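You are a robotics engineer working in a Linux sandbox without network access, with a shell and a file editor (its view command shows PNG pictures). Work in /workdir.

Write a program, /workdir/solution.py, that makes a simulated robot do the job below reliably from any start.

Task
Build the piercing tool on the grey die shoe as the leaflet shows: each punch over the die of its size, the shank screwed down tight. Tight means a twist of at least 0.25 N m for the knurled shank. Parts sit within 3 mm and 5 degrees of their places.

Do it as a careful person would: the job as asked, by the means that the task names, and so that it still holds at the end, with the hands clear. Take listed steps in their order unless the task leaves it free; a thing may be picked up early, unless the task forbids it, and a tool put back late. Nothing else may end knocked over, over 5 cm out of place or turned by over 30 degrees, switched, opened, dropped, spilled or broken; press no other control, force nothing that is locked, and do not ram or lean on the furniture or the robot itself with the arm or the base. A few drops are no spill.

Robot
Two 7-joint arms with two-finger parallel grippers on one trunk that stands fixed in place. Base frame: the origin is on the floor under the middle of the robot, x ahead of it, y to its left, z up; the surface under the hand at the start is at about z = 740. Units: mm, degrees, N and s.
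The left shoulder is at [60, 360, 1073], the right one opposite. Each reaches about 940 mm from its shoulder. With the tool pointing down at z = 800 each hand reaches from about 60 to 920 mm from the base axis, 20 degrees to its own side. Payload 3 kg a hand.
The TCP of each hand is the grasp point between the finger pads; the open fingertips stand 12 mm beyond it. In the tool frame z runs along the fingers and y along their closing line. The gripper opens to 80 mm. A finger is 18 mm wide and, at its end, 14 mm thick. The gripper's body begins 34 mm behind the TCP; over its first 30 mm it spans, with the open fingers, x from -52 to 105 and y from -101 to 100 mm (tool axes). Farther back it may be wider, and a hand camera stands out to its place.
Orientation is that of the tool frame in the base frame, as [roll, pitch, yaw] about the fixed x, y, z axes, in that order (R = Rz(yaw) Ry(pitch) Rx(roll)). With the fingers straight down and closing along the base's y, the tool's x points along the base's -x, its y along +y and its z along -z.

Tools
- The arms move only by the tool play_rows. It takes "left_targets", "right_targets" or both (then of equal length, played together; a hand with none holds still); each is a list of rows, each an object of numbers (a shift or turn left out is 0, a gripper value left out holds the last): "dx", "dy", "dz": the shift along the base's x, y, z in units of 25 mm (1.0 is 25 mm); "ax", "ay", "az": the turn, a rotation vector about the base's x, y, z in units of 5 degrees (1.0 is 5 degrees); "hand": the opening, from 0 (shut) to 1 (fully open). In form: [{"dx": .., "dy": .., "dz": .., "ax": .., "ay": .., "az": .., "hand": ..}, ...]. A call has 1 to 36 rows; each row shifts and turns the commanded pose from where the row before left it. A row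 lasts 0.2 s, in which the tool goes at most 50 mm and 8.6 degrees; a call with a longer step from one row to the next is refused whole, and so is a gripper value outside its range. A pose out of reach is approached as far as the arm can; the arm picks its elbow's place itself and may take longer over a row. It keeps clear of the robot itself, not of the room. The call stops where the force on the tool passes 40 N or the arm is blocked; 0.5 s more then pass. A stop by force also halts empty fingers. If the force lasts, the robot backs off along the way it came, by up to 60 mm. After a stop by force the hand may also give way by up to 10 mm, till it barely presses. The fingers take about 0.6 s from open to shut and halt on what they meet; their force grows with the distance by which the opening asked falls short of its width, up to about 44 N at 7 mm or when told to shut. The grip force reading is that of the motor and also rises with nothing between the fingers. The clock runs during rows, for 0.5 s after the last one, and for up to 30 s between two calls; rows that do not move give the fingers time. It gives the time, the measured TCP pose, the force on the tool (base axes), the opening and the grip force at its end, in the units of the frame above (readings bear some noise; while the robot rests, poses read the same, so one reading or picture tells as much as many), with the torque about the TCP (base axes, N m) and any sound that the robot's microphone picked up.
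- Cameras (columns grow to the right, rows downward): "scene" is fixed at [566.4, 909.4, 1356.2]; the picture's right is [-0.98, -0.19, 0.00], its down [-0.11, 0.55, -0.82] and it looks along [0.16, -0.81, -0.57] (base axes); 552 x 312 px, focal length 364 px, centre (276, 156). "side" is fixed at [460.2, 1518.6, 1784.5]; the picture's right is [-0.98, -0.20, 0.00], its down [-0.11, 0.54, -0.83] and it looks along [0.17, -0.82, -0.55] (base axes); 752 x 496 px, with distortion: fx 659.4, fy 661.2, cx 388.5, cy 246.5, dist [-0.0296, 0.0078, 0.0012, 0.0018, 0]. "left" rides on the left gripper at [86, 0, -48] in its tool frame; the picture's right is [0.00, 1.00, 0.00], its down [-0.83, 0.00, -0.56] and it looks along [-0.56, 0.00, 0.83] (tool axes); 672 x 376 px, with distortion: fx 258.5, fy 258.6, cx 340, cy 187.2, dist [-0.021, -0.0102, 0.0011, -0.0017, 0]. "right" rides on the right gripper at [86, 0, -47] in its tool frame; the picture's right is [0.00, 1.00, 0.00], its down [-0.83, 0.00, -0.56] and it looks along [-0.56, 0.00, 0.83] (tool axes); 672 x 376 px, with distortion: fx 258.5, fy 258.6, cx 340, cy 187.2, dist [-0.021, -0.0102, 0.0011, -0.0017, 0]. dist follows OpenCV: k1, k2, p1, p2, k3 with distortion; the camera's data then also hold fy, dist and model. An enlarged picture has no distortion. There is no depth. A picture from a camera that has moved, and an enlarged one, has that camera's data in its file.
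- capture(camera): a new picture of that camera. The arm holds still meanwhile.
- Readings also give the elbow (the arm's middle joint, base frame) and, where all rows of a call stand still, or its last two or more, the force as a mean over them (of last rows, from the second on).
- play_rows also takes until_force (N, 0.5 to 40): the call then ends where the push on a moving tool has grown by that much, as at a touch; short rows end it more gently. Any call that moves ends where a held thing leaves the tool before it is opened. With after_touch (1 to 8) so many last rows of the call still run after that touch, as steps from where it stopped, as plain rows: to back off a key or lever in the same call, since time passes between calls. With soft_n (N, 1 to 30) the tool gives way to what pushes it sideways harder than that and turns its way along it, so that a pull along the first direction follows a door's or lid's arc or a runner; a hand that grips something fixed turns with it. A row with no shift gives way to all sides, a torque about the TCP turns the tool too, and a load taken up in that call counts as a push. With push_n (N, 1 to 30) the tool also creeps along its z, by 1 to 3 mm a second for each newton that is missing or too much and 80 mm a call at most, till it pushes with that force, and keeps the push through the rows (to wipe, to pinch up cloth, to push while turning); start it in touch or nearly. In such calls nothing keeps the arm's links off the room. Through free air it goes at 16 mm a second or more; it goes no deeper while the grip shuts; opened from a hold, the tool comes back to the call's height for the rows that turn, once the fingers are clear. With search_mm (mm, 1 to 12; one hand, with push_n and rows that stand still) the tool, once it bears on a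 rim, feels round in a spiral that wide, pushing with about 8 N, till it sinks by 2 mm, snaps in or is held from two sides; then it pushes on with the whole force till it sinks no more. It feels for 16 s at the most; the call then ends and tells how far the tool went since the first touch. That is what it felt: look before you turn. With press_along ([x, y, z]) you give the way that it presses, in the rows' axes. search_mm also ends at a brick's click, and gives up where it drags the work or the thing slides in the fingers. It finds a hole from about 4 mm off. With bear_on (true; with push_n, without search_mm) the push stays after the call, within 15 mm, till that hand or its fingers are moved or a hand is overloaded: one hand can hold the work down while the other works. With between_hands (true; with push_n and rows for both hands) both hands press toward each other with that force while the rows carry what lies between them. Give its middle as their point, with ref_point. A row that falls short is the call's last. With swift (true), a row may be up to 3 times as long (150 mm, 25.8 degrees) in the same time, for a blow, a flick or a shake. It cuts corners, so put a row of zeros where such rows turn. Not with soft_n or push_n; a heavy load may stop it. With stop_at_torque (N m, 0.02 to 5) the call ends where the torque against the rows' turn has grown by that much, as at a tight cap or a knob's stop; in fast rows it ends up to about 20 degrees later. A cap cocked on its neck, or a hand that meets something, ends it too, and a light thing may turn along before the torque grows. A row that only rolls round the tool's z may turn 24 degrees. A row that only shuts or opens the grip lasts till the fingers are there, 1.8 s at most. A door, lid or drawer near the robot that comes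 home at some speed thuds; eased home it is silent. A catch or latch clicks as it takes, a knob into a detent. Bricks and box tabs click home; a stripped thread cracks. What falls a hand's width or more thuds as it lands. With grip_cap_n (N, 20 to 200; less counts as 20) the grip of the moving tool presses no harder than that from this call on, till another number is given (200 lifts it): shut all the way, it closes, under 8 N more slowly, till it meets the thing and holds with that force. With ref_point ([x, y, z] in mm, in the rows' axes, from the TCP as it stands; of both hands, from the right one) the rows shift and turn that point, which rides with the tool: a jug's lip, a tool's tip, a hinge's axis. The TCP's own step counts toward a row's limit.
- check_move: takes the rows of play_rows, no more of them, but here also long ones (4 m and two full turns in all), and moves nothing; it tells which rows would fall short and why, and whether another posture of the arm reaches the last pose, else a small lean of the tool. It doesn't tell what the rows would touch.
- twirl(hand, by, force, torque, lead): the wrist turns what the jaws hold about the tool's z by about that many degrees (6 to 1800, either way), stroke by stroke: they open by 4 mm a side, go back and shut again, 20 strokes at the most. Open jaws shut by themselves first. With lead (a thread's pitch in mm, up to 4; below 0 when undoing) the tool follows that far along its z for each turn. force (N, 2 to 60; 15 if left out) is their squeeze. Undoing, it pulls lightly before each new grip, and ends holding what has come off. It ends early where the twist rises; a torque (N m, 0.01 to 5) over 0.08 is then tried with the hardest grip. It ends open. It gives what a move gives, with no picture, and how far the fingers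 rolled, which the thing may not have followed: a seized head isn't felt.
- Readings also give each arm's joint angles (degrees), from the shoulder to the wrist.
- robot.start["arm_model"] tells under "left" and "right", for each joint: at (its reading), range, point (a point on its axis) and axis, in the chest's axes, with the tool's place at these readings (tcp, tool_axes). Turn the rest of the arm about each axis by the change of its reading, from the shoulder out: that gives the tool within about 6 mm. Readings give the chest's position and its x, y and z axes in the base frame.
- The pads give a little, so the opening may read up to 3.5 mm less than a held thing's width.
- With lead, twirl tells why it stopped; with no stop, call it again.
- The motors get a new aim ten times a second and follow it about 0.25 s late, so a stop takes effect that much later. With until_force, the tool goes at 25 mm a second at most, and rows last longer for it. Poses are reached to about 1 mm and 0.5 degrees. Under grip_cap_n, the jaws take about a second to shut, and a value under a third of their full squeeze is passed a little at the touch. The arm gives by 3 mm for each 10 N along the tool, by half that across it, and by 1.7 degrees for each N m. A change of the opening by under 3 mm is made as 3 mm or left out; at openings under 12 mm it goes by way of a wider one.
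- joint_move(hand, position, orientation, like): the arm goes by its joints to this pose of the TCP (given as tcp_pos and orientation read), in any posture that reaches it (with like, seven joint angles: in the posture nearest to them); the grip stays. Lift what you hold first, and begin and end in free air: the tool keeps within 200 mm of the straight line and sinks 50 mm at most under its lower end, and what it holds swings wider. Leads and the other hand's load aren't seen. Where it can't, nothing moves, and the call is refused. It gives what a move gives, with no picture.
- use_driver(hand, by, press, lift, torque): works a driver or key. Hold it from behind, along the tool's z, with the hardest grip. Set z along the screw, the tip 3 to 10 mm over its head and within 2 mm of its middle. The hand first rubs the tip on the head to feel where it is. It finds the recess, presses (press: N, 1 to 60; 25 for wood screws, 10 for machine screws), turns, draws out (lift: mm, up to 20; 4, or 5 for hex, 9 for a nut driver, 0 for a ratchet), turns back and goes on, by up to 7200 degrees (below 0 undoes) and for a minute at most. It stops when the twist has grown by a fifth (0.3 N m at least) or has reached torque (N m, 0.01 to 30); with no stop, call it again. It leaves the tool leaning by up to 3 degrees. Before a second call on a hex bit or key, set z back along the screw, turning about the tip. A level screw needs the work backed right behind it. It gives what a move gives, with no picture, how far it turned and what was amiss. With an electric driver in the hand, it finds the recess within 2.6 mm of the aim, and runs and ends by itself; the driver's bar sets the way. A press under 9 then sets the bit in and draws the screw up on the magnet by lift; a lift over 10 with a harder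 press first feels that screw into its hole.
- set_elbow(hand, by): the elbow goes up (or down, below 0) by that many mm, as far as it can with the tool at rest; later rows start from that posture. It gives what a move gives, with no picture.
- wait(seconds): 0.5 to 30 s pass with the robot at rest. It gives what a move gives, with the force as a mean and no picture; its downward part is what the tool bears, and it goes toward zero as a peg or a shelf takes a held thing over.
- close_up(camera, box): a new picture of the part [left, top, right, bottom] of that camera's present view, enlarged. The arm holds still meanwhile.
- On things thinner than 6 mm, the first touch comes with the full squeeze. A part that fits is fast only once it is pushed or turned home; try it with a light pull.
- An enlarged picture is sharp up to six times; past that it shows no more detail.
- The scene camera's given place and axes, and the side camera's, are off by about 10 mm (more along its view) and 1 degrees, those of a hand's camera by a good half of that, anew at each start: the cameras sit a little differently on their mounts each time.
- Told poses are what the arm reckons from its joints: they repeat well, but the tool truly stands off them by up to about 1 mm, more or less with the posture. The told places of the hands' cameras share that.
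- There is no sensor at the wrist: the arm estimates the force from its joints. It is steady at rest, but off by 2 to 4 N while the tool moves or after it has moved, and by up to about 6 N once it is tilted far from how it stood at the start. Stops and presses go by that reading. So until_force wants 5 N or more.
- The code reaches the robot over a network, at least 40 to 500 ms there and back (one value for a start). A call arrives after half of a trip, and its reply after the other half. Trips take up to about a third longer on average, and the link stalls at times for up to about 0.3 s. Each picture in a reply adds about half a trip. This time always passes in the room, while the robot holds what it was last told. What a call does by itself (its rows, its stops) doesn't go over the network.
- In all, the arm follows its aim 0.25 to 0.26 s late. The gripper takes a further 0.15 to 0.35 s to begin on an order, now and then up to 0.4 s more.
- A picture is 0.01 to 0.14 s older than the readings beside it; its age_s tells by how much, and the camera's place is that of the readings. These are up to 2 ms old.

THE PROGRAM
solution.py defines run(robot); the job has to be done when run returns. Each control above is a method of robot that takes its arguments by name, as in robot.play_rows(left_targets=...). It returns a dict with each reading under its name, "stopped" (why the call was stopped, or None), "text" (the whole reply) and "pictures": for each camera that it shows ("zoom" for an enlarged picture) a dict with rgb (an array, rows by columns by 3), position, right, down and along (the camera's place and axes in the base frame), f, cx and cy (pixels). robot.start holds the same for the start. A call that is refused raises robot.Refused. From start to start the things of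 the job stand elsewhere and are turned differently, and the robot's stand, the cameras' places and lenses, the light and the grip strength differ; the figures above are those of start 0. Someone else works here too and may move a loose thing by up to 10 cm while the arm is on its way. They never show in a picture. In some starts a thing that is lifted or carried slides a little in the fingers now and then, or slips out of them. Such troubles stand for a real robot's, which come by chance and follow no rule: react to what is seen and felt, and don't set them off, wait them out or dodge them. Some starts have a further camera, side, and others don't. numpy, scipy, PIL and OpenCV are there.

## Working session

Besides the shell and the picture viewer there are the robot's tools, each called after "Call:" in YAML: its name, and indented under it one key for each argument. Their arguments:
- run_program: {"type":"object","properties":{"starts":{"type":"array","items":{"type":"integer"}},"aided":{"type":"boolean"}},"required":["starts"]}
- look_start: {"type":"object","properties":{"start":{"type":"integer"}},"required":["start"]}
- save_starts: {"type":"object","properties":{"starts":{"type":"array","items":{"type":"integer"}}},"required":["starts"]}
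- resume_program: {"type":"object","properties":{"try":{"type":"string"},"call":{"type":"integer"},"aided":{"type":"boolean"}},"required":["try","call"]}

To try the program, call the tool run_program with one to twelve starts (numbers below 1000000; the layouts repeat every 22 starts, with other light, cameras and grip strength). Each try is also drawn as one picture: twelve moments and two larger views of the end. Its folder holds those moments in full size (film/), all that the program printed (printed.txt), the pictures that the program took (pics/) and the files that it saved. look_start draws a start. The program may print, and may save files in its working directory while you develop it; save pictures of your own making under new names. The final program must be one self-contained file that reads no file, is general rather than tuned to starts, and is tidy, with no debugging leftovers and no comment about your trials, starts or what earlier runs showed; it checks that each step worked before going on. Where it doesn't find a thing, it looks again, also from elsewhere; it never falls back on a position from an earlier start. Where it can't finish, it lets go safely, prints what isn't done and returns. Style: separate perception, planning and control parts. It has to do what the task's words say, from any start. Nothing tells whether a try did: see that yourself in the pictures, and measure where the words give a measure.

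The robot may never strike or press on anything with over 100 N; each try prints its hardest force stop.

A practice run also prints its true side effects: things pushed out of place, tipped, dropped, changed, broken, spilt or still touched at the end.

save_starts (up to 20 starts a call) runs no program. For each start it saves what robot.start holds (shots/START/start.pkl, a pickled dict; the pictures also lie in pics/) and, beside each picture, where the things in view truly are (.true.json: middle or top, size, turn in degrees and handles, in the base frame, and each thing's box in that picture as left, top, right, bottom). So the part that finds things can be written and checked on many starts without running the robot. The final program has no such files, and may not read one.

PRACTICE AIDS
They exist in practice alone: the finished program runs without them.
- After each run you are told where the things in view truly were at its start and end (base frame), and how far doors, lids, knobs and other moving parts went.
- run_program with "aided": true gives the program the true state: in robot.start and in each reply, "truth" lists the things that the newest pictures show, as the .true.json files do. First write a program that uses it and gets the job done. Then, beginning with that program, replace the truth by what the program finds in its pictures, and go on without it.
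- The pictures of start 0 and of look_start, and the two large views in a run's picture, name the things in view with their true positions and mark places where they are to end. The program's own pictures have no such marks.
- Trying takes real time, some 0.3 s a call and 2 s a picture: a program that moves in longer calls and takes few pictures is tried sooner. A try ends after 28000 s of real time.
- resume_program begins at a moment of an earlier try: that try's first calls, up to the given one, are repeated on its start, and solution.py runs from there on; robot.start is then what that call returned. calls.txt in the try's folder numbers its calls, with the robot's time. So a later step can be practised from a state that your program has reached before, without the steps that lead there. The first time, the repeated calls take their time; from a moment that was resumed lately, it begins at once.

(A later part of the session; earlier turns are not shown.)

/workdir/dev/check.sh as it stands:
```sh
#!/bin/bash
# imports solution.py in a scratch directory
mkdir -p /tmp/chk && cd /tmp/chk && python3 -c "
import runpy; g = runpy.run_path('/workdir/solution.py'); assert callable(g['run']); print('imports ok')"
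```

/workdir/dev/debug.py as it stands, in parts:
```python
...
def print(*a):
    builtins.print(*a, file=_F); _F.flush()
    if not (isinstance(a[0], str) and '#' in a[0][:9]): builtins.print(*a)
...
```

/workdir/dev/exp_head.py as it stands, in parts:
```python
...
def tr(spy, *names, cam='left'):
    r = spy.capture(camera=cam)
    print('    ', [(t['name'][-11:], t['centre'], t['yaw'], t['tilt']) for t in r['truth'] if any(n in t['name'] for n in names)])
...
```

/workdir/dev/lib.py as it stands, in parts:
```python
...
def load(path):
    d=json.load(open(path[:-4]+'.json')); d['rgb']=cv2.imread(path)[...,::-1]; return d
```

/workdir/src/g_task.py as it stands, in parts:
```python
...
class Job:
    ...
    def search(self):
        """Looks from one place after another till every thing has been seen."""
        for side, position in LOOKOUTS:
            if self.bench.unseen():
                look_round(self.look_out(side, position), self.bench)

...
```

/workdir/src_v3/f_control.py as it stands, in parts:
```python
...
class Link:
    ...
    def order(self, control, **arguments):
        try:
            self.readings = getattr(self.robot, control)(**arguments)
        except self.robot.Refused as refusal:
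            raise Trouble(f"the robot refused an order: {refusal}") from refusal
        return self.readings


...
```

```bash
cd /workdir; awk '/PLAN small punch/{f=1} f' runs/035_start47/log.txt | cut -c1-200 | head -80
```

```text
 545.7 #321 PLAN small punch right cost 38 twist -180 tilt 38 at [ 820.77 -160.55  810.99] w13 lean 0 
 549.1 #322   travel r [ 821.4 -161.1  834.8] h-165 t38.1 r-0.0 F[-0.6 -0.9  0.7] w27.2 [   3   53    9   88  -48    2 -142]
 549.1 #323   fit small punch 0.63 n91 [ 820.28 -159.6   744.13] d[-0.49  0.95  0.14] y-90.1 l0.0
 550.4 #324   settle r [ 820.4 -159.5  835. ] h-165 t38.0 r-0.0 F[-0.2 -0.7  1.1] w27.2 off [0.15 0.1  0.01]
 552.2 #325   settle r [ 820.1 -159.2  811.7] h-166 t38.0 r-0.0 F[ 2.1 -0.4  1.3] w27.2 off [-0.15  0.4   0.71]
 555.4 #326   grip r [ 820.1 -159.2  811.6] h-166 t38.0 r-0.0 F[ 2.  -0.4  1.3] w11.8 32.6 M [-0.18  0.09  0.08]
 555.4 #327   fit small punch 0.52 n61 [ 820.25 -159.57  744.35] d[-0.    0.03  0.36] y-90.1 l0.4
 555.4 #327   took r [ 820.1 -159.2  811.6] h-166 t38.0 r-0.0 F[ 2.  -0.4  1.3] w11.8 grip 32.6 held [-41.78  -0.44  53.03]
 561.2 #329   travel r [790.9 145.4 907.4] h-140 t38.3 r-0.0 F[0.3 0.1 1.6] w11.8 [  17   68   31   55  -40   26 -169]
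 561.2 #330   held small punch 0.55 n84 [791.17 145.52 840.26] d[ 0.46 -0.53  0.3 ] y-64.7 l0.6
 561.2 #331   guide top plate 0.73 n230 [789.27 130.28 812.96] d[-1.11 -0.33  0.97] y-90.0 l0.1
 565.7 #335   settle r [790.  144.8 897.4] h-141 t38.3 r-0.6 F[ 1.  -0.8  1.4] w11.8 off [ 0.63  0.01 -0.3 ]
 567.8 #336   push 6 r [789.9 144.4 888.8] h-141 t38.2 r-0.6 F[-0.4 -0.6  2.5] w11.8
 570.8 #337   lower r [789.6 144.7 846.2] h-141 t38.2 r-0.6 F[-0.3 -0.2  2.6] w11.8
 572.8 #338   push 6 r [789.7 144.8 843.3] h-141 t38.3 r-0.5 F[-0.7 -0.7  6.7] w11.8
 574.8 #339   push 1 r [789.6 144.7 845.6] h-141 t38.3 r-0.6 F[0.6 1.  1.6] w11.8
 580.6 #343   settle r [790.2 145.8 868.5] h-141 t38.3 r0.1 F[ 0.5 -0.1  2.1] w0.0 off [ 0.06  0.43 -0.49]
 584.0 #344   push 10 r [790.6 145.6 852.3] h-141 t38.5 r0.5 F[-2.2 -1.   9.8] w0.0
 586.1 #345   push 1 r [790.1 145.7 854.1] h-141 t38.2 r0.5 F[ 0.  -1.1  0.7] w0.0
 586.1 #345   proud 0.3
 589.1 #348   fit small punch 0.64 n71 [789.83 145.14 771.28] d[-0.6  -0.47  0.29] y-90.2 l0.1
 589.1 #348 PLAN shank left cost 25 twist -180 tilt 16 at [ 700.21 -180.43  789.99] w25 lean 0 
 597.1 #349   travel r [ 680.8 -520.1  999.6] h-14 t0.0 r0.1 F[-0.9 -0.5  2.7] w49.6 [  1  21 -17 102   7  58  -4]
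 604.7 #350   travel l [ 698.9 -181.   822.4] h140 t15.8 r-0.1 F[-0.2  0.6 -0.5] w38.7 [  24   72   33   51  -39   49 -166]
 604.7 #351   fit shank 0.57 n273 [ 701.39 -179.95  746.87] d[1.18 0.47 0.87] y-0.0 l0.2
 606.0 #352   settle l [ 701.1 -178.9  822.6] h140 t15.8 r-0.1 F[-1.1  0.3  1. ] w38.7 off [0.18 0.38 0.59]
 609.3 #354   settle l [ 700.7 -179.7  790.3] h140 t15.8 r-0.1 F[-0.8 -0.1  0.3] w38.7 off [-0.22 -0.42  0.31]
 612.3 #355   grip l [ 700.8 -179.6  790.5] h140 t15.8 r0.0 F[-0.3  0.2  0.6] w24.6 33.1 M [ 0.04 -0.01 -0.09]
 612.3 #356   fit shank 0.51 n192 [ 701.12 -180.2   746.74] d[ 0.19 -0.92  0.75] y-0.0 l0.1
 612.3 #356   took l [ 700.8 -179.6  790.5] h140 t15.8 r0.0 F[-0.3  0.2  0.6] w24.6 grip 33.1 held [-12.66   0.05  42.76]
 618.6 #358   travel l [791.1 130.8 884.1] h-130 t15.9 r0.0 F[-0.9  0.5 -1.7] w24.6 [ 12  50  12  74 -30  55 -94]
 618.6 #359   held shank 0.46 n192 [790.77 130.72 840.  ] d[0.31 0.31 0.26] y89.9 l0.2
 618.6 #360   guide top plate 0.74 n177 [790.43 131.03 812.77] d[0.05 0.42 0.78] y-90.2 l0.1
 623.2 #364   settle l [790.  131.2 875.2] h-130 t15.9 r-0.0 F[-1.1 -0.4 -3.5] w24.6 off [-0.12  0.34  0.37]
 625.3 #365   push 6 l [790.7 131.3 871.3] h-130 t15.7 r-0.3 F[ 0.5 -0.5  4.8] w24.6
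 629.1 #366   screw l [790.4 130.8 871.1] h150 t15.5 r0.2 F[-0.1 -0.3  4.8] w24.6
 631.1 #367   push 1 l [790.6 130.9 871.2] h150 t15.4 r0.3 F[-0.1  0.  -0.3] w24.6
 636.2 #371   fit shank 0.53 n278 [790.39 130.5  827.44] d[ 0.01 -0.11  0.44] y-90.2 l0.1
 641.7 #372   travel l [790.3 131.5 902.4] h-63 t0.0 r-0.1 F[ 0.3 -1.9  3. ] w38.7 [ 10  52  11  66 -10  64 -41]
 641.7 #373   fit shank 0.53 n274 [789.57 131.93 827.17] d[-0.81  1.32  0.18] y-90.2 l0.1
 643.0 #374   settle l [789.5 131.5 901. ] h-62 t-0.1 r-0.1 F[-0.1  0.2  1.1] w38.7 off [-0.16 -0.13  0.01]
 645.3 #375   settle l [789.7 131.7 870.9] h-63 t0.2 r0.1 F[-0.2  1.2  1.3] w38.7 off [ 0.04  0.07 -0.09]
 709.2 #377   ! ['stopped: the force on the tool passed its limit at 40 N (the readings are from after the stop); the commanded pose is now the measured one']
 749.6 #377   twirl (np.float64(1440.0), 0.2) the force on the tool passed its limit at 40 N (the readings are from after the stop); the commanded pose is now the measured one 311.0 l [790.  130.8 863
 753.5 #380   settle l [790.4 130.4 901.9] h-116 t0.3 r0.2 F[ 0.5  0.5 -5.2] w24.6 off [ 0.02 -0.21 -0.09]
 756.9 #381   push 10 l [789.7 129.6 871.4] h-115 t1.0 r0.3 F[-2.6 -1.4  1.4] w24.6
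 758.9 #382   push 1 l [787.7 130.4 870.7] h-115 t1.0 r2.0 F[-3.   1.1 -4.2] w24.6
 758.9 #382   proud -13.6
 761.7 #383   travel l [791.3 130.1 895.1] h-77 t0.1 r0.6 F[-0.4 -0.7  1.3] w61.4 [ 11  52  11  66 -10  62 -54]
 761.7 #384   fit shank 0.51 n273 [790.9  132.34 821.18] d[0.52 1.73 0.19] y-90.2 l0.1
 763.0 #385   settle l [790.7 132.1 895.1] h-76 t-0.2 r-0.0 F[-1.1  0.  -0.8] w61.4 off [-0.17  0.08  0.11]
 769.9 #390   settle l [791.  132.2 847.3] h-76 t0.1 r0.1 F[-0.7 -0.8  0.8] w61.4 off [0.13 0.18 0.31]
 772.9 #391   grip l [790.8 131.9 847.4] h-76 t0.1 r0.2 F[-2.1 -0.1  1.2] w47.4 32.8 M [-0.03 -0.13  0.15]
 772.9 #392      M [-0.09, 0.03, 0.19] [0.23, 0.16, -0.19] 102.4 165.8
 774.6 #393      M [0.04, -0.17, 0.01] [0.2, 0.16, -0.2] 100.7 165.8
 776.2 #394      M [-0.12, -0.21, 0.38] [0.22, 0.14, -0.22] 98.7 165.8
 777.8 #395      M [-0.07, -0.18, 0.48] [0.23, 0.16, -0.22] 96.4 165.8
 779.4 #396      M [-0.16, -0.28, 0.35] [0.21, 0.14, -0.21] 94.5 165.8
 781.0 #397      M [0.0, -0.11, 0.26] [0.23, 0.14, -0.21] 92.6 165.8
 782.7 #398      M [-0.01, -0.19, 0.52] [0.21, 0.14, -0.22] 90.4 165.8
 784.3 #399      M [-0.07, -0.18, 0.44] [0.22, 0.13, -0.21] 88.6 165.8
 785.9 #400      M [-0.02, -0.04, 0.09] [0.22, 0.15, -0.21] 86.7 165.8
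 787.5 #401      M [0.14, -0.06, 0.29] [0.21, 0.13, -0.22] 84.6 165.8
 789.1 #402      M [-0.08, -0.17, 0.28] [0.24, 0.14, -0.23] 82.6 165.8
 790.7 #403      M [0.06, -0.1, 0.35] [0.21, 0.14, -0.21] 80.6 165.8
 792.3 #404      M [-0.01, -0.14, 0.22] [0.23, 0.15, -0.23] 78.9 165.8
 794.0 #405      M [-0.21, -0.19, 0.48] [0.22, 0.16, -0.21] 76.7 165.8
 795.6 #406      M [-0.2, -0.13, 0.39] [0.24, 0.16, -0.22] 74.7 165.8
 797.2 #407      M [-0.15, -0.35, 0.41] [0.22, 0.15, -0.22] 72.9 165.8
 798.8 #408      M [-0.09, -0.17, 0.46] [0.22, 0.15, -0.21] 70.7 165.8
 801.9 #409   wring 0.38 l [790.7 131.9 847.2] h-110 t-0.1 r0.2 F[-0.4 -0.2  0.4] w61.4
 805.1 #412   fit shank 0.55 n275 [791.02 131.99 821.25] d[0.65 1.38 0.25] y-90.2 l0.3
The shank is tightened with 0.38 N m.
The piercing tool is built and its shank is tight.
 809.8 #413   travel l [679.9 519.8 999.6] h14 t-0.1 r-0.4 F[ 0.7 -1.5 -1.4] w61.4 [ -8  20  -7 103   3  58  -2]
```

```bash
cd /workdir && grep -n -A1 -E "fit rack|fit guide pillar|fit (small|large) punch" runs/035_start55/log.txt | grep -v '^--' | cut -c1-150 | head -40
```

```text
35:  66.2 #29   fit rack 0.32 n254 [968.52 255.23 740.11] d[ -3.48 -16.77   0.16] y73.9 l0.0
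36-  66.2 #29      tint 0.67
37:  66.2 #30   fit rack 0.43 n254 [939.71 155.17 740.15] d[ 3.71 -8.83  0.2 ] y73.9 l0.2
38-  66.2 #30      tint 0.70
39:  66.2 #31   fit rack 0.52 n155 [978.4  -17.78 740.41] d[13.9  -7.78  0.46] y147.9 l0.1
40-  66.2 #31      tint 0.44
57:  79.8 #43   fit rack 0.79 n253 [ 819.14 -135.19  740.17] d[18.14  0.81  0.22] y89.9 l0.7
58-  79.8 #43      tint 0.92
61:  79.8 #45   fit guide pillar 0.66 n148 [819.77 -59.98 744.03] d[0.6  0.18 0.08] y-90.1 l0.2
62:  79.8 #45   fit large punch 0.14 n141 [816.32 -59.27 743.93] d[-2.85  0.9  -0.03] y-90.1 l0.1
63:  79.8 #45   fit small punch 0.06 n122 [818.61 -60.03 743.81] d[-0.57  0.14 -0.14] y-90.1 l0.0
64:  79.8 #46   fit guide pillar 0.69 n148 [ 819.62 -110.2   743.98] d[ 0.53 -0.03  0.03] y-90.1 l0.1
65:  79.8 #46   fit large punch 0.19 n141 [ 818.66 -108.41  744.22] d[-0.43  1.75  0.27] y-90.1 l0.2
66:  79.8 #46   fit small punch 0.10 n122 [ 823.07 -110.16  744.1 ] d[3.98 0.01 0.15] y-90.1 l0.2
67:  79.8 #47   fit large punch 0.26 n141 [ 820.84 -158.28  743.97] d[1.83 1.89 0.02] y-90.1 l0.1
68:  79.8 #47   fit small punch 0.79 n122 [ 819.77 -160.2   743.75] d[ 0.77 -0.04 -0.2 ] y-90.1 l0.1
69:  79.8 #48   fit large punch 0.66 n139 [ 819.75 -210.38  743.55] d[ 0.83 -0.21 -0.4 ] y-90.1 l0.0
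70-  87.1 #49   travel r [ 679.4 -520.3  999.3] h-14 t0.1 r0.2 F[ 1.4  0.3 -0.2] w80.0 [-11  20  -4 103   2  58  -2]
92: 138.8 #67   fit rack 0.31 n254 [975.21 261.03 740.06] d[  1.71 -10.97   0.08] y73.9 l0.1
93- 138.8 #67      tint 0.86
94: 138.8 #68   fit rack 0.50 n160 [974.81 -15.71 740.4 ] d[10.31 -2.71  0.41] y148.0 l0.2
95- 138.8 #68      tint 0.79
116: 151.6 #82   fit guide pillar 0.02 n147 [991.92 -26.34 743.85] d[-4.7   3.   -0.14] y-32.0 l0.1
117: 151.6 #82   fit large punch 0.06 n137 [1000.19  -26.58  744.02] d[3.57 2.76 0.04] y-32.0 l0.0
118: 151.6 #82   fit small punch 0.06 n118 [997.04 -29.76 743.96] d[ 0.42 -0.42 -0.03] y-32.0 l0.0
119: 151.6 #83   fit guide pillar 0.02 n148 [1039.03  -52.52  744.05] d[0.02 3.35 0.07] y-32.0 l0.0
120: 151.6 #83   fit large punch 0.02 n138 [1039.13  -53.26  743.9 ] d[ 0.13  2.6  -0.08] y-32.0 l0.0
121: 151.6 #83   fit small punch 0.02 n118 [1039.68  -55.08  743.96] d[ 0.68  0.79 -0.02] y-32.0 l0.0
122- 157.2 #84   travel r [ 680.9 -520.2  999.4] h-14 t0.1 r-0.1 F[1.1 0.8 1.1] w80.0 [ -8  20  -8 102   3  58  -2]
124: 160.9 #88   fit guide pillar 0.25 n147 [905.48  20.08 743.8 ] d[-6.38 -3.64 -0.19] y-32.0 l0.1
125: 160.9 #88   fit large punch 0.13 n142 [912.87  27.31 743.93] d[ 1.01  3.59 -0.06] y-32.0 l0.0
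126: 160.9 #88   fit small punch 0.17 n122 [918.21  23.73 744.16] d[6.35 0.01 0.18] y-32.0 l0.0
127: 160.9 #89   fit guide pillar 0.34 n147 [951.37  -4.73 743.81] d[-2.87 -1.92 -0.17] y-32.0 l0.8
128: 160.9 #89   fit large punch 0.15 n137 [950.7   -6.29 743.96] d[-3.54 -3.47 -0.02] y-32.0 l0.2
129: 160.9 #89   fit small punch 0.22 n120 [954.96  -7.56 744.13] d[ 0.72 -4.75  0.15] y-32.0 l0.2
130: 160.9 #90   fit guide pillar 0.32 n148 [997.58 -25.61 744.06] d[0.96 3.73 0.07] y-32.0 l0.4
131: 160.9 #90   fit large punch 0.16 n138 [995.16 -33.21 743.88] d[-1.46 -3.87 -0.1 ] y-32.0 l0.2
132: 160.9 #90   fit small punch 0.18 n120 [993.54 -30.59 743.97] d[-3.08 -1.25 -0.01] y-32.0 l0.2
133: 160.9 #91   fit guide pillar 0.01 n148 [1035.3   -54.07  743.87] d[-3.7   1.8  -0.11] y-32.0 l0.0
134: 160.9 #91   fit large punch 0.02 n137 [1039.17  -57.14  743.98] d[ 0.17 -1.27  0.  ] y-32.0 l0.0
```

```bash
cd /workdir && sed -n '374,379p' runs/035_start47/calls.txt | cut -c1-250; for s in 44 45 46 48 49 50 51 52 53 54; do echo "== $s $(grep -E ' twirl' runs/035_start$s/log.txt | sed -E 's/.*twirl//' | cut -c1-110)  $(grep twirl runs/035_start$s/calls.txt | cut -c1-30 | tr '\n' ' ') $(awk '/ twirl/{f=1} f' runs/035_start$s/log.txt | grep proud | sed -E 's/.*proud//')"; awk '/ twirl/{f=1} f' runs/035_start$s/log.txt | grep -E ' grip l' | sed -E 's/.*w4/w4/'| tr '\n' ' '; grep -E '      M ' runs/035_start$s/log.txt | sed -E 's/.* M \[[^,]*,[^,]*, ([^]]*)\] \[[^]]*\] ([-0-9.]*).*/\2:\1/' | tr '\n' ' '; echo; done
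```

```text
374 643.0 s play_rows
375 645.3 s play_rows
376 709.2 s twirl
377 749.6 s twirl
378 751.4 s play_rows
379 752.4 s play_rows
== 44  (np.float64(1440.0), 0.2) the twist at the wrist rose to the torque asked for 319.0 l [789.1 129.4 864.9] h-1  368 724.1 s twirl 369 760.6 s twirl   0.2
w47.3 39.8 M [0.38 0.05 0.03] 102.0:0.14 100.1:0.3 98.2:0.31 96.3:0.33 94.5:0.43 92.6:0.47 90.7:0.59 
== 45  (np.float64(1440.0), 0.2) the twist at the wrist rose to the torque asked for 330.0 l [789.7 130.6 865.9] h-1  374 789.4 s twirl 375 826.3 s twirl   0.3
w47.5 25.5 M [0.19 0.23 0.03] 102.0:0.09 100.3:0.17 98.4:0.23 96.6:0.32 94.6:0.4 92.8:0.43 90.4:0.37 88.5:0.32 86.5:0.33 84.5:0.33 82.4:0.25 80.4:0.24 78.1:0.35 76.7:0.51 74.9:0.62 
== 46  (np.float64(1440.0), 0.2) the twist at the wrist rose to the torque asked for 312.0 l [790.2 130.1 864.9] h-1  380 732.9 s twirl 381 778.9 s twirl   0.3
w47.1 42.0 M [-0.42 -0.07 -0.03] 102.6:0.04 100.7:0.21 98.8:0.29 97.0:0.33 95.2:0.41 93.2:0.5 
== 48  (np.float64(1440.0), 0.2) the twist at the wrist rose to the torque asked for 293.0 l [789.1 129.9 866.1] h-1  384 728.0 s twirl 385 764.4 s twirl   0.2
w47.0 32.0 M [-0.01 -0.01 -0.15] 101.8:-0.11 100.1:-0.12 97.9:-0.12 96.0:-0.17 94.1:-0.16 92.2:-0.06 90.3:0.0 88.1:0.09 86.2:0.19 84.5:0.1 82.4:0.24 80.6:0.35 
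== 49  (np.float64(1440.0), 0.2) the twist at the wrist rose to the torque asked for 330.0 l [790.5 129.7 865.4] h-1  433 837.6 s twirl 434 874.7 s twirl   0.7
w47.5 30.2 M [ 0.18 -0.06  0.12] 102.2:0.18 100.4:0.17 98.3:0.22 96.4:0.28 94.5:0.37 92.6:0.52 90.9:0.65 
== 50  (np.float64(1440.0), 0.2) the twist at the wrist rose to the torque asked for 318.0 l [789.5 130.2 866. ] h-1  380 820.4 s twirl 381 856.9 s twirl   0.3
w47.5 27.3 M [-0.06 -0.06 -0.14] 101.8:-0.17 99.9:-0.05 97.9:-0.04 95.9:-0.24 94.0:0.03 92.1:0.07 89.9:-0.04 88.0:0.05 86.2:0.02 84.2:0.14 82.3:0.01 80.2:0.0 78.1:0.12 76.3:0.32 74.4:0.25 
== 51  (np.float64(1440.0), 0.2) the twist at the wrist rose to the torque asked for 330.0 l [789.8 128.8 867.3] h-1  357 675.2 s twirl 358 712.3 s twirl   0.1
w47.3 32.3 M [0.04 0.01 0.2 ] 102.3:0.2 100.6:0.28 98.7:0.31 96.8:0.38 94.9:0.51 93.1:0.57 91.0:0.61 89.3:0.6 87.2:0.63 85.0:0.73 
== 52  (np.float64(1440.0), 0.2) the twist at the wrist rose to the torque asked for 304.0 l [789.4 128.6 865.8] h-1  375 728.9 s twirl 376 765.7 s twirl   0.5
w47.5 27.7 M [-0.08  0.11  0.09] 102.0:0.27 100.4:0.28 98.4:0.32 96.4:0.34 94.4:0.43 92.6:0.52 90.7:0.46 88.7:0.49 86.5:0.43 84.3:0.47 82.3:0.33 80.3:0.32 78.4:0.38 76.8:0.55 75.1:0.62 
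== 53  (np.float64(1440.0), 0.2) the twist at the wrist rose to the torque asked for 318.0 l [789.4 128.6 860.5] h-1  359 661.6 s twirl 360 697.9 s twirl   0.6
w47.4 26.6 M [0.15 0.04 0.04] 102.3:0.16 100.5:0.25 98.5:0.27 96.7:0.31 94.6:0.33 92.8:0.36 90.8:0.45 88.9:0.52 
== 54  (np.float64(1440.0), 0.2) the twist at the wrist rose to the torque asked for 329.0 l [788.9 128.9 867.6] h-1  387 722.6 s twirl 388 761.5 s twirl   0.0
w47.2 42.1 M [ 0.03 -0.22 -0.14] 102.1:-0.01 100.1:0.13 98.1:0.25 96.2:0.25 94.5:0.36 
```

View /workdir/runs/035_start47/film.png

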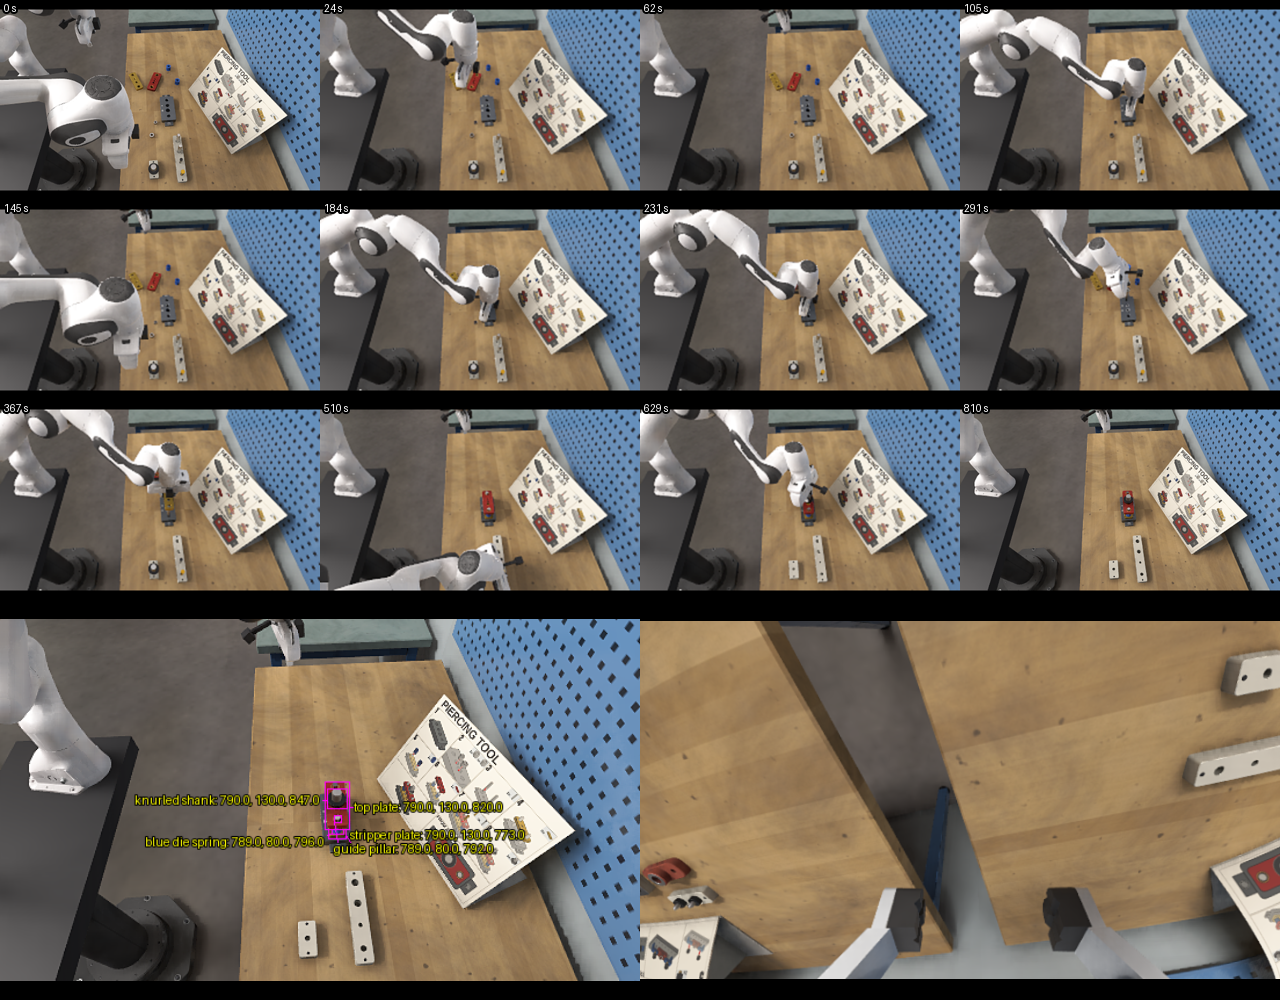

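```bash
cd /workdir && cat dev/exp.sh dev/exp_head.py | head -70; cat > solution.py <<'EOF'
def run(robot):
    print(robot.start['text'][:900])
EOF
```

```text
#!/bin/bash
# dev/exp.sh RUN CALL file.py -> solution.py = src + debug + state of that try at that call + experiment's trial(job, robot)
cd /workdir; cat src/*.py dev/debug.py > solution.py
python3 - "$1" "$2" >> solution.py <<'P'
import pickle,sys,base64,zlib
start,S=pickle.load(open(f'runs/{sys.argv[1]}/states.pkl','rb')); n=int(sys.argv[2])
print(f"CALL={n}\nSTATE={base64.b64encode(zlib.compress(pickle.dumps((start,S[min(n,max(S))],[next((S[k]['parts'][i][0] for k in sorted(S,reverse=True) if k<=n and S[k]['parts'][i][0] is not None),None) for i in range(11)]))))!r}")
P
cat dev/exp_head.py "$3" >> solution.py; python3 -c "import ast;ast.parse(open('solution.py').read())"
dev/check.sh
import base64, zlib
def restore(robot):
    start, st, FORMER = pickle.loads(zlib.decompress(base64.b64decode(STATE)))
    for p in start['pictures'].values(): p['rgb'] = np.full((376, 672, 3), 100, np.uint8)
    spy = _Spy(robot); spy.start = start; DBG['n'] = CALL
    job = Job(spy); b = job.bench
    for t, (pose, fitted) in zip(b.parts, st['parts']): t.pose, t.fitted = pose, fitted
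    b.shoe.pose, b.rack.pose, b.holder = st['shoe'], st['rack'], st['holder']
    if b.holder is not None and b.holder.ndim == 2: b.holder = b.holder[:3, 3] - UP * SHANK.stand
    for t, (former, trace) in zip(b.parts, st.get('lost', [])): t.former, t.trace = former, trace
    for e in job.eyes.values(): e.mount, e.wood, e.on_tool = st['eyes'][e.side]
    job.to_do = job.to_do[-st['todo']:]
    job.arms['left'].play([STILL])
    for t, former in zip(b.parts, FORMER):
        if t.pose is None and t.former is None:
            arm = min(job.arms.values(), key=lambda a: a.width); t.former, t.trace = former, arm.pose[:3, 3]
    return job, spy
def go_on(job, count=99):
    try:
        for step in LEAFLET[12 - len(job.to_do):][:count]: job.persist(job.fit, step)
        if count == 99: job.persist(job.tighten); job.clear()
    except Trouble as t: print('STOPPED', t)
def tr(spy, *names, cam='left'):
    r = spy.capture(camera=cam)
    print('    ', [(t['name'][-11:], t['centre'], t['yaw'], t['tilt']) for t in r['truth'] if any(n in t['name'] for n in names)])
def say(tag, arm): print(tag, _t(), _st(arm), 'g', arm.reading('grip_force'))
def part(job, kind, i=0): return [t for t in job.bench.parts if t.kind is kind][i]
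def run(robot):
    try: trial(*restore(robot))
    finally:
        pickle.dump(LOG, open('log.pkl', 'wb')); pickle.dump((DBG.get('start'), STATES), open('states.pkl', 'wb'))
```

Call:
resume_program:
  try: "035_start47"
  call: 377

```text
start 47: the program ran to its end; ended at 750 s after 0 calls; force stops 1, the hardest at 40 N; side effects: pt shank is still touched; picture: runs/036_start47/film.png
truly, at the start (base frame, mm): stripper plate middle [617.0, 345.0, 747.0], turned -68.0 degrees; top plate middle [729.0, 333.0, 748.0], turned -112.0 degrees; guide pillar middle [820.0, -60.0, 790.0], turned -90.0 degrees; small die button middle [721.0, 55.0, 748.0], turned -84.0 degrees; blue die spring middle [865.0, 316.0, 756.0], turned -56.0 degrees; small punch middle [820.0, -160.0, 777.0], turned -90.0 degrees; guide pillar middle [820.0, -110.0, 790.0], turned -90.0 degrees; large die button middle [698.0, -15.0, 748.0], turned -90.0 degrees; blue die spring middle [823.0, 434.0, 756.0], turned -64.0 degrees; large punch middle [820.0, -210.0, 777.0], turned -90.0 degrees; knurled shank middle [700.0, -180.0, 772.0], turned -90.0 degrees
truly, at the end (base frame, mm): stripper plate middle [790.0, 130.0, 773.0], turned -90.0 degrees; top plate middle [790.0, 130.0, 822.0], turned -91.0 degrees; guide pillar middle [790.0, 180.0, 792.0], turned -66.0 degrees; small die button middle [790.0, 145.0, 758.0], turned -88.0 degrees; blue die spring middle [790.0, 180.0, 796.0], turned -67.0 degrees; small punch middle [790.0, 145.0, 803.0], turned -58.0 degrees; guide pillar middle [789.0, 80.0, 792.0], turned -77.0 degrees; large die button middle [790.0, 115.0, 758.0], turned -76.0 degrees; blue die spring middle [789.0, 80.0, 796.0],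 turned -104.0 degrees; large punch middle [789.0, 114.0, 806.0], turned -97.0 degrees; knurled shank middle [790.0, 129.0, 849.0], turned -13.0 degrees; leaflet middle [1087.0, 96.0, 873.0], turned -70.0 degrees
time: 749.6
left_tcp_pos: [790.0, 130.9, 863.4]
left_orientation: [-180.0, 0.3, 64.2]
left_ft_force: [-0.5, 1.2, 0.3]
left_mean force: [-0.31, 1.29, 0.74]
left_moment: [0.03, -0.11, 0.17]
left_grip_width: 24.6
left_grip_force: 32.9
left_joint angles: [6.5, 55.2, 17.0, 66.1, -15.6, 60.8, -91.6]
left_elbow: [360.1, 300.9, 1188.0]
right_tcp_pos: [681.5, -519.7, 999.4]
right_orientation: [180.0, 0.0, 165.8]
right_ft_force: [0.2, -1.2, 2.8]
right_mean force: [-0.42, -0.37, 2.39]
right_moment: [0.2, -0.03, -0.14]
right_grip_width: 49.6
right_grip_force: 0.0
right_joint angles: [0.5, 20.6, -16.6, 102.5, 6.9, 57.9, -4.5]
right_elbow: [244.9, -382.1, 1341.0]
chest position: [0.2, -0.0, 1073.1]
chest axes: [[1.0, 0.0, -0.0001], [0.0, 1.0, 0.0], [0.0001, 0.0, 1.0]]
stops so far: 1, the hardest at 40 N
stopped: the force on the tool passed its limit at 40 N (the readings are from after the stop); th
```

```bash
cd /workdir && cat > /tmp/x.py <<'EOF'
def trial(job, spy):
    arm = job.arms['left']; left = 1440
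    for i in range(6):
        r = arm.link.order("twirl", hand='left', by=float(left), force=20, lead=1.5)
        left -= r['fingers rolled']
        print('rolled', r['fingers rolled'], r.get('strokes'), r['stopped'], r['time'], r['left_tcp_pos'], r['left_grip_width'])
        tr(spy, 'shank', 'punch', 'top plate')
        if left < 20: break
EOF
dev/exp.sh 035_start47 375 /tmp/x.py
```

```text
imports ok
```

Call:
resume_program:
  try: "035_start47"
  call: 375
  aided: true

```text
start 47: the program ran to its end; ended at 775 s after 7 calls; force stops 0; side effects: none; picture: runs/037_start47/film.png
truly, at the start (base frame, mm): stripper plate middle [617.0, 345.0, 747.0], turned -68.0 degrees; top plate middle [729.0, 333.0, 748.0], turned -112.0 degrees; guide pillar middle [820.0, -60.0, 790.0], turned -90.0 degrees; small die button middle [721.0, 55.0, 748.0], turned -84.0 degrees; blue die spring middle [865.0, 316.0, 756.0], turned -56.0 degrees; small punch middle [820.0, -160.0, 777.0], turned -90.0 degrees; guide pillar middle [820.0, -110.0, 790.0], turned -90.0 degrees; large die button middle [698.0, -15.0, 748.0], turned -90.0 degrees; blue die spring middle [823.0, 434.0, 756.0], turned -64.0 degrees; large punch middle [820.0, -210.0, 777.0], turned -90.0 degrees; knurled shank middle [700.0, -180.0, 772.0], turned -90.0 degrees
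truly, at the end (base frame, mm): stripper plate middle [790.0, 130.0, 773.0], turned -90.0 degrees; top plate middle [790.0, 130.0, 820.0], turned -88.0 degrees; guide pillar middle [789.0, 180.0, 792.0], turned -71.0 degrees; small die button middle [790.0, 145.0, 758.0], turned -88.0 degrees; blue die spring middle [790.0, 180.0, 796.0], turned -64.0 degrees; small punch middle [789.0, 145.0, 804.0], turned -64.0 degrees; guide pillar middle [791.0, 80.0, 792.0], turned -79.0 degrees; large die button middle [790.0, 115.0, 758.0], turned -81.0 degrees; blue die spring middle [790.0, 80.0, 796.0], turned -90.0 degrees; large punch middle [790.0, 115.0, 804.0], turned -70.0 degrees; knurled shank middle [790.0, 130.0, 847.0], turned -16.0 degrees; leaflet middle [1087.0, 96.0, 873.0], turned -70.0 degrees
rolled 1060.0 7 None 710.2 [790.0, 130.6, 867.5] 38.7
     [('top plate', [790.0, 130.0, 820.0], -92.0, 0), ('small punch', [790.0, 144.0, 804.0], -67.0, 0), ('large punch', [789.0, 114.0, 804.0], -73.0, 0), ('urled shank', [790.0, 130.0, 848.0], -60.0, 0)]
rolled 332.0 5 it turns too hard, or the strokes slip, at about 0.51 N m 754.1 [789.8, 132.0, 866.9] 38.4
     [('top plate', [790.0, 130.0, 820.0], -89.0, 0), ('small punch', [790.0, 145.0, 804.0], -65.0, 0), ('large punch', [790.0, 115.0, 804.0], -71.0, 0), ('urled shank', [790.0, 130.0, 847.0], -17.0, 0)]
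rolled 29.0 3 it turns too hard, or the strokes slip, at about 0.53 N m 774.3 [790.2, 131.3, 866.5] 38.7
     [('top plate', [790.0, 130.0, 820.0], -88.0, 0), ('small punch', [789.0, 145.0, 804.0], -64.0, 0), ('large punch', [790.0, 115.0, 804.0], -70.0, 0), ('urled shank', [790.0, 130.0, 847.0], -16.0, 0)]
```

```bash
cd /workdir && sed -i 's/force=20, lead=1.5)/force=20, lead=1.5, torque=0.08)/' /tmp/x.py && dev/exp.sh 035_start47 375 /tmp/x.py
```

```text
imports ok
```

Call:
resume_program:
  try: "035_start47"
  call: 375
  aided: true

```text
start 47: the program ran to its end; ended at 831 s after 13 calls; force stops 0; side effects: none; picture: runs/038_start47/film.png
truly, at the start (base frame, mm): stripper plate middle [617.0, 345.0, 747.0], turned -68.0 degrees; top plate middle [729.0, 333.0, 748.0], turned -112.0 degrees; guide pillar middle [820.0, -60.0, 790.0], turned -90.0 degrees; small die button middle [721.0, 55.0, 748.0], turned -84.0 degrees; blue die spring middle [865.0, 316.0, 756.0], turned -56.0 degrees; small punch middle [820.0, -160.0, 777.0], turned -90.0 degrees; guide pillar middle [820.0, -110.0, 790.0], turned -90.0 degrees; large die button middle [698.0, -15.0, 748.0], turned -90.0 degrees; blue die spring middle [823.0, 434.0, 756.0], turned -64.0 degrees; large punch middle [820.0, -210.0, 777.0], turned -90.0 degrees; knurled shank middle [700.0, -180.0, 772.0], turned -90.0 degrees
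truly, at the end (base frame, mm): stripper plate middle [790.0, 130.0, 773.0], turned -90.0 degrees; top plate middle [790.0, 130.0, 820.0], turned -89.0 degrees; guide pillar middle [790.0, 180.0, 792.0], turned -64.0 degrees; blue die spring middle [790.0, 180.0, 796.0], turned -63.0 degrees; small punch middle [790.0, 145.0, 804.0], turned -74.0 degrees; guide pillar middle [790.0, 80.0, 792.0], turned -82.0 degrees; blue die spring middle [789.0, 80.0, 796.0], turned -97.0 degrees; knurled shank middle [790.0, 130.0, 847.0], turned -11.0 degrees; leaflet middle [1087.0, 96.0, 873.0], turned -70.0 degrees
rolled 701.0 8 None 712.3 [789.0, 132.0, 869.7] 38.7
     [('top plate', [789.0, 130.0, 820.0], -91.0, 0), ('large punch', [789.0, 115.0, 804.0], -82.0, 1), ('urled shank', [789.0, 130.0, 850.0], -84.0, 0)]
rolled 579.0 6 None 776.8 [789.1, 132.0, 863.3] 38.7
     [('top plate', [789.0, 130.0, 820.0], -91.0, 0), ('small punch', [789.0, 145.0, 804.0], -75.0, 0), ('urled shank', [789.0, 130.0, 847.0], 62.0, 0)]
rolled 42.0 2 the twist at the wrist rose to the torque asked for 793.8 [789.9, 130.7, 863.2] 39.0
     [('top plate', [790.0, 130.0, 820.0], -88.0, 0), ('small punch', [789.0, 145.0, 804.0], -73.0, 0), ('urled shank', [790.0, 130.0, 847.0], 5.0, 0)]
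rolled 2.0 2 the twist at the wrist rose to the torque asked for 806.0 [790.2, 130.8, 863.3] 38.7
     [('top plate', [790.0, 130.0, 820.0], -90.0, 0), ('small punch', [790.0, 145.0, 804.0], -74.0, 0), ('urled shank', [790.0, 130.0, 847.0], -1.0, 0)]
rolled 2.0 2 the twist at the wrist rose to the torque asked for 818.4 [790.2, 131.1, 863.2] 38.7
     [('top plate', [790.0, 130.0, 820.0], -89.0, 0), ('small punch', [790.0, 145.0, 804.0], -73.0, 0), ('urled shank', [790.0, 130.0, 847.0], -5.0, 0)]
rolled 2.0 2 the twist at the wrist rose to the torque asked for 830.8 [790.0, 130.8, 863.1] 38.7
     [('top plate', [790.0, 130.0, 820.0], -89.0, 0), ('small punch', [790.0, 145.0, 804.0], -74.0, 0), ('urled shank', [790.0, 130.0, 847.0], -11.0, 0)]
```

```bash
cd /workdir
cat > dev/t14.py <<'EOF'
import re,glob,sys,pickle,numpy as np,collections
T=collections.defaultdict(list);F=collections.defaultdict(list)
for d in sorted(sum((glob.glob(f'/workdir/runs/{r}*') for r in sys.argv[1:]),[])):
    try: L=open(d+'/log.txt').read().split('PLAN')[0].split('\n')
    except: continue
    recs=[]
    for i,l in enumerate(L):
        if ' tint ' in l:
            ms=[re.search(r'#(\d+) +fit ([a-z ]+) ([\d.]+) n(\d+) \[([^]]*)\]',x) for x in L[i-1:i]]
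            m=ms[0]; t=float(l.split()[-1]); p=np.array(m[5].split(),float)
            recs.append((m[2],float(m[3]),t,p,int(m[4]),int(m[1])))
    S=pickle.load(open(d+'/states.pkl','rb'))[1]
    n0=max(int(x) for x in re.findall(r'#(\d+)',' '.join(L))); st=S[min(n0,max(S))]
    names=['large die button','small die button','guide pillar','guide pillar','stripper plate','die spring','die spring','top plate','large punch','small punch','shank']
    for k,s,t,p,n,c in recs:
        ref=[P[:3,3] for nm,(P,f) in zip(names,st['parts']) if nm==k and P is not None] if k!='rack' else [np.array([820,-135+st['shoe'][1,3]-130,740])]
        ok=any(np.linalg.norm((p-r)[:2])<8 for r in ref)
        (T if ok else F)[k].append((round(s*min(1,t/.5),2),n,d[-11:].replace('start','')+':'+str(c)))
for k in T:
    print(k,'T',len(T[k]),sorted(T[k])[:3],'med',np.median([x[0] for x in T[k]]),'\n    F',len(F[k]),sorted(F[k])[::-1][:4])
EOF
python3 dev/t14.py 029 034 035
```

```text
top plate T 60 [(0.51, 490, '/034_0:72'), (0.53, 490, '/034_0:32'), (0.57, 483, '/034_2:32')] med 0.61 
    F 0 []
stripper plate T 60 [(0.42, 365, '029_11:33'), (0.43, 387, '/034_2:33'), (0.44, 371, '029_18:31')] med 0.5 
    F 0 []
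die spring T 120 [(0.55, 168, '/034_2:36'), (0.56, 168, '/034_2:75'), (0.59, 168, '035_46:80')] med 0.64 
    F 0 []
rack T 58 [(0.61, 253, '029_17:43'), (0.71, 253, '035_47:43'), (0.71, 258, '/034_4:91')] med 0.76 
    F 178 [(0.51, 128, '029_11:31'), (0.5, 205, '035_48:86'), (0.5, 198, '035_48:43'), (0.5, 160, '035_55:68')]
shank T 60 [(0.53, 286, '/034_7:58'), (0.55, 297, '/034_7:92'), (0.56, 296, '035_45:82')] med 0.61 
    F 82 [(0.16, 205, '035_50:78'), (0.14, 256, '/034_6:74'), (0.11, 306, '/034_7:41'), (0.11, 265, '035_49:34')]
large die button T 60 [(0.52, 156, '029_10:84'), (0.53, 156, '029_10:43'), (0.56, 150, '035_54:83')] med 0.68 
    F 19 [(0.25, 163, '029_34:73'), (0.24, 163, '029_34:36'), (0.24, 161, '/034_7:46'), (0.23, 161, '/034_0:38')]
small die button T 59 [(0.53, 125, '/034_6:86'), (0.55, 125, '/034_6:46'), (0.57, 126, '/034_1:44')] med 0.66 
    F 14 [(0.34, 130, '029_16:38'), (0.32, 130, '035_52:75'), (0.31, 129, '029_10:77'), (0.3, 131, '035_46:81')]
```

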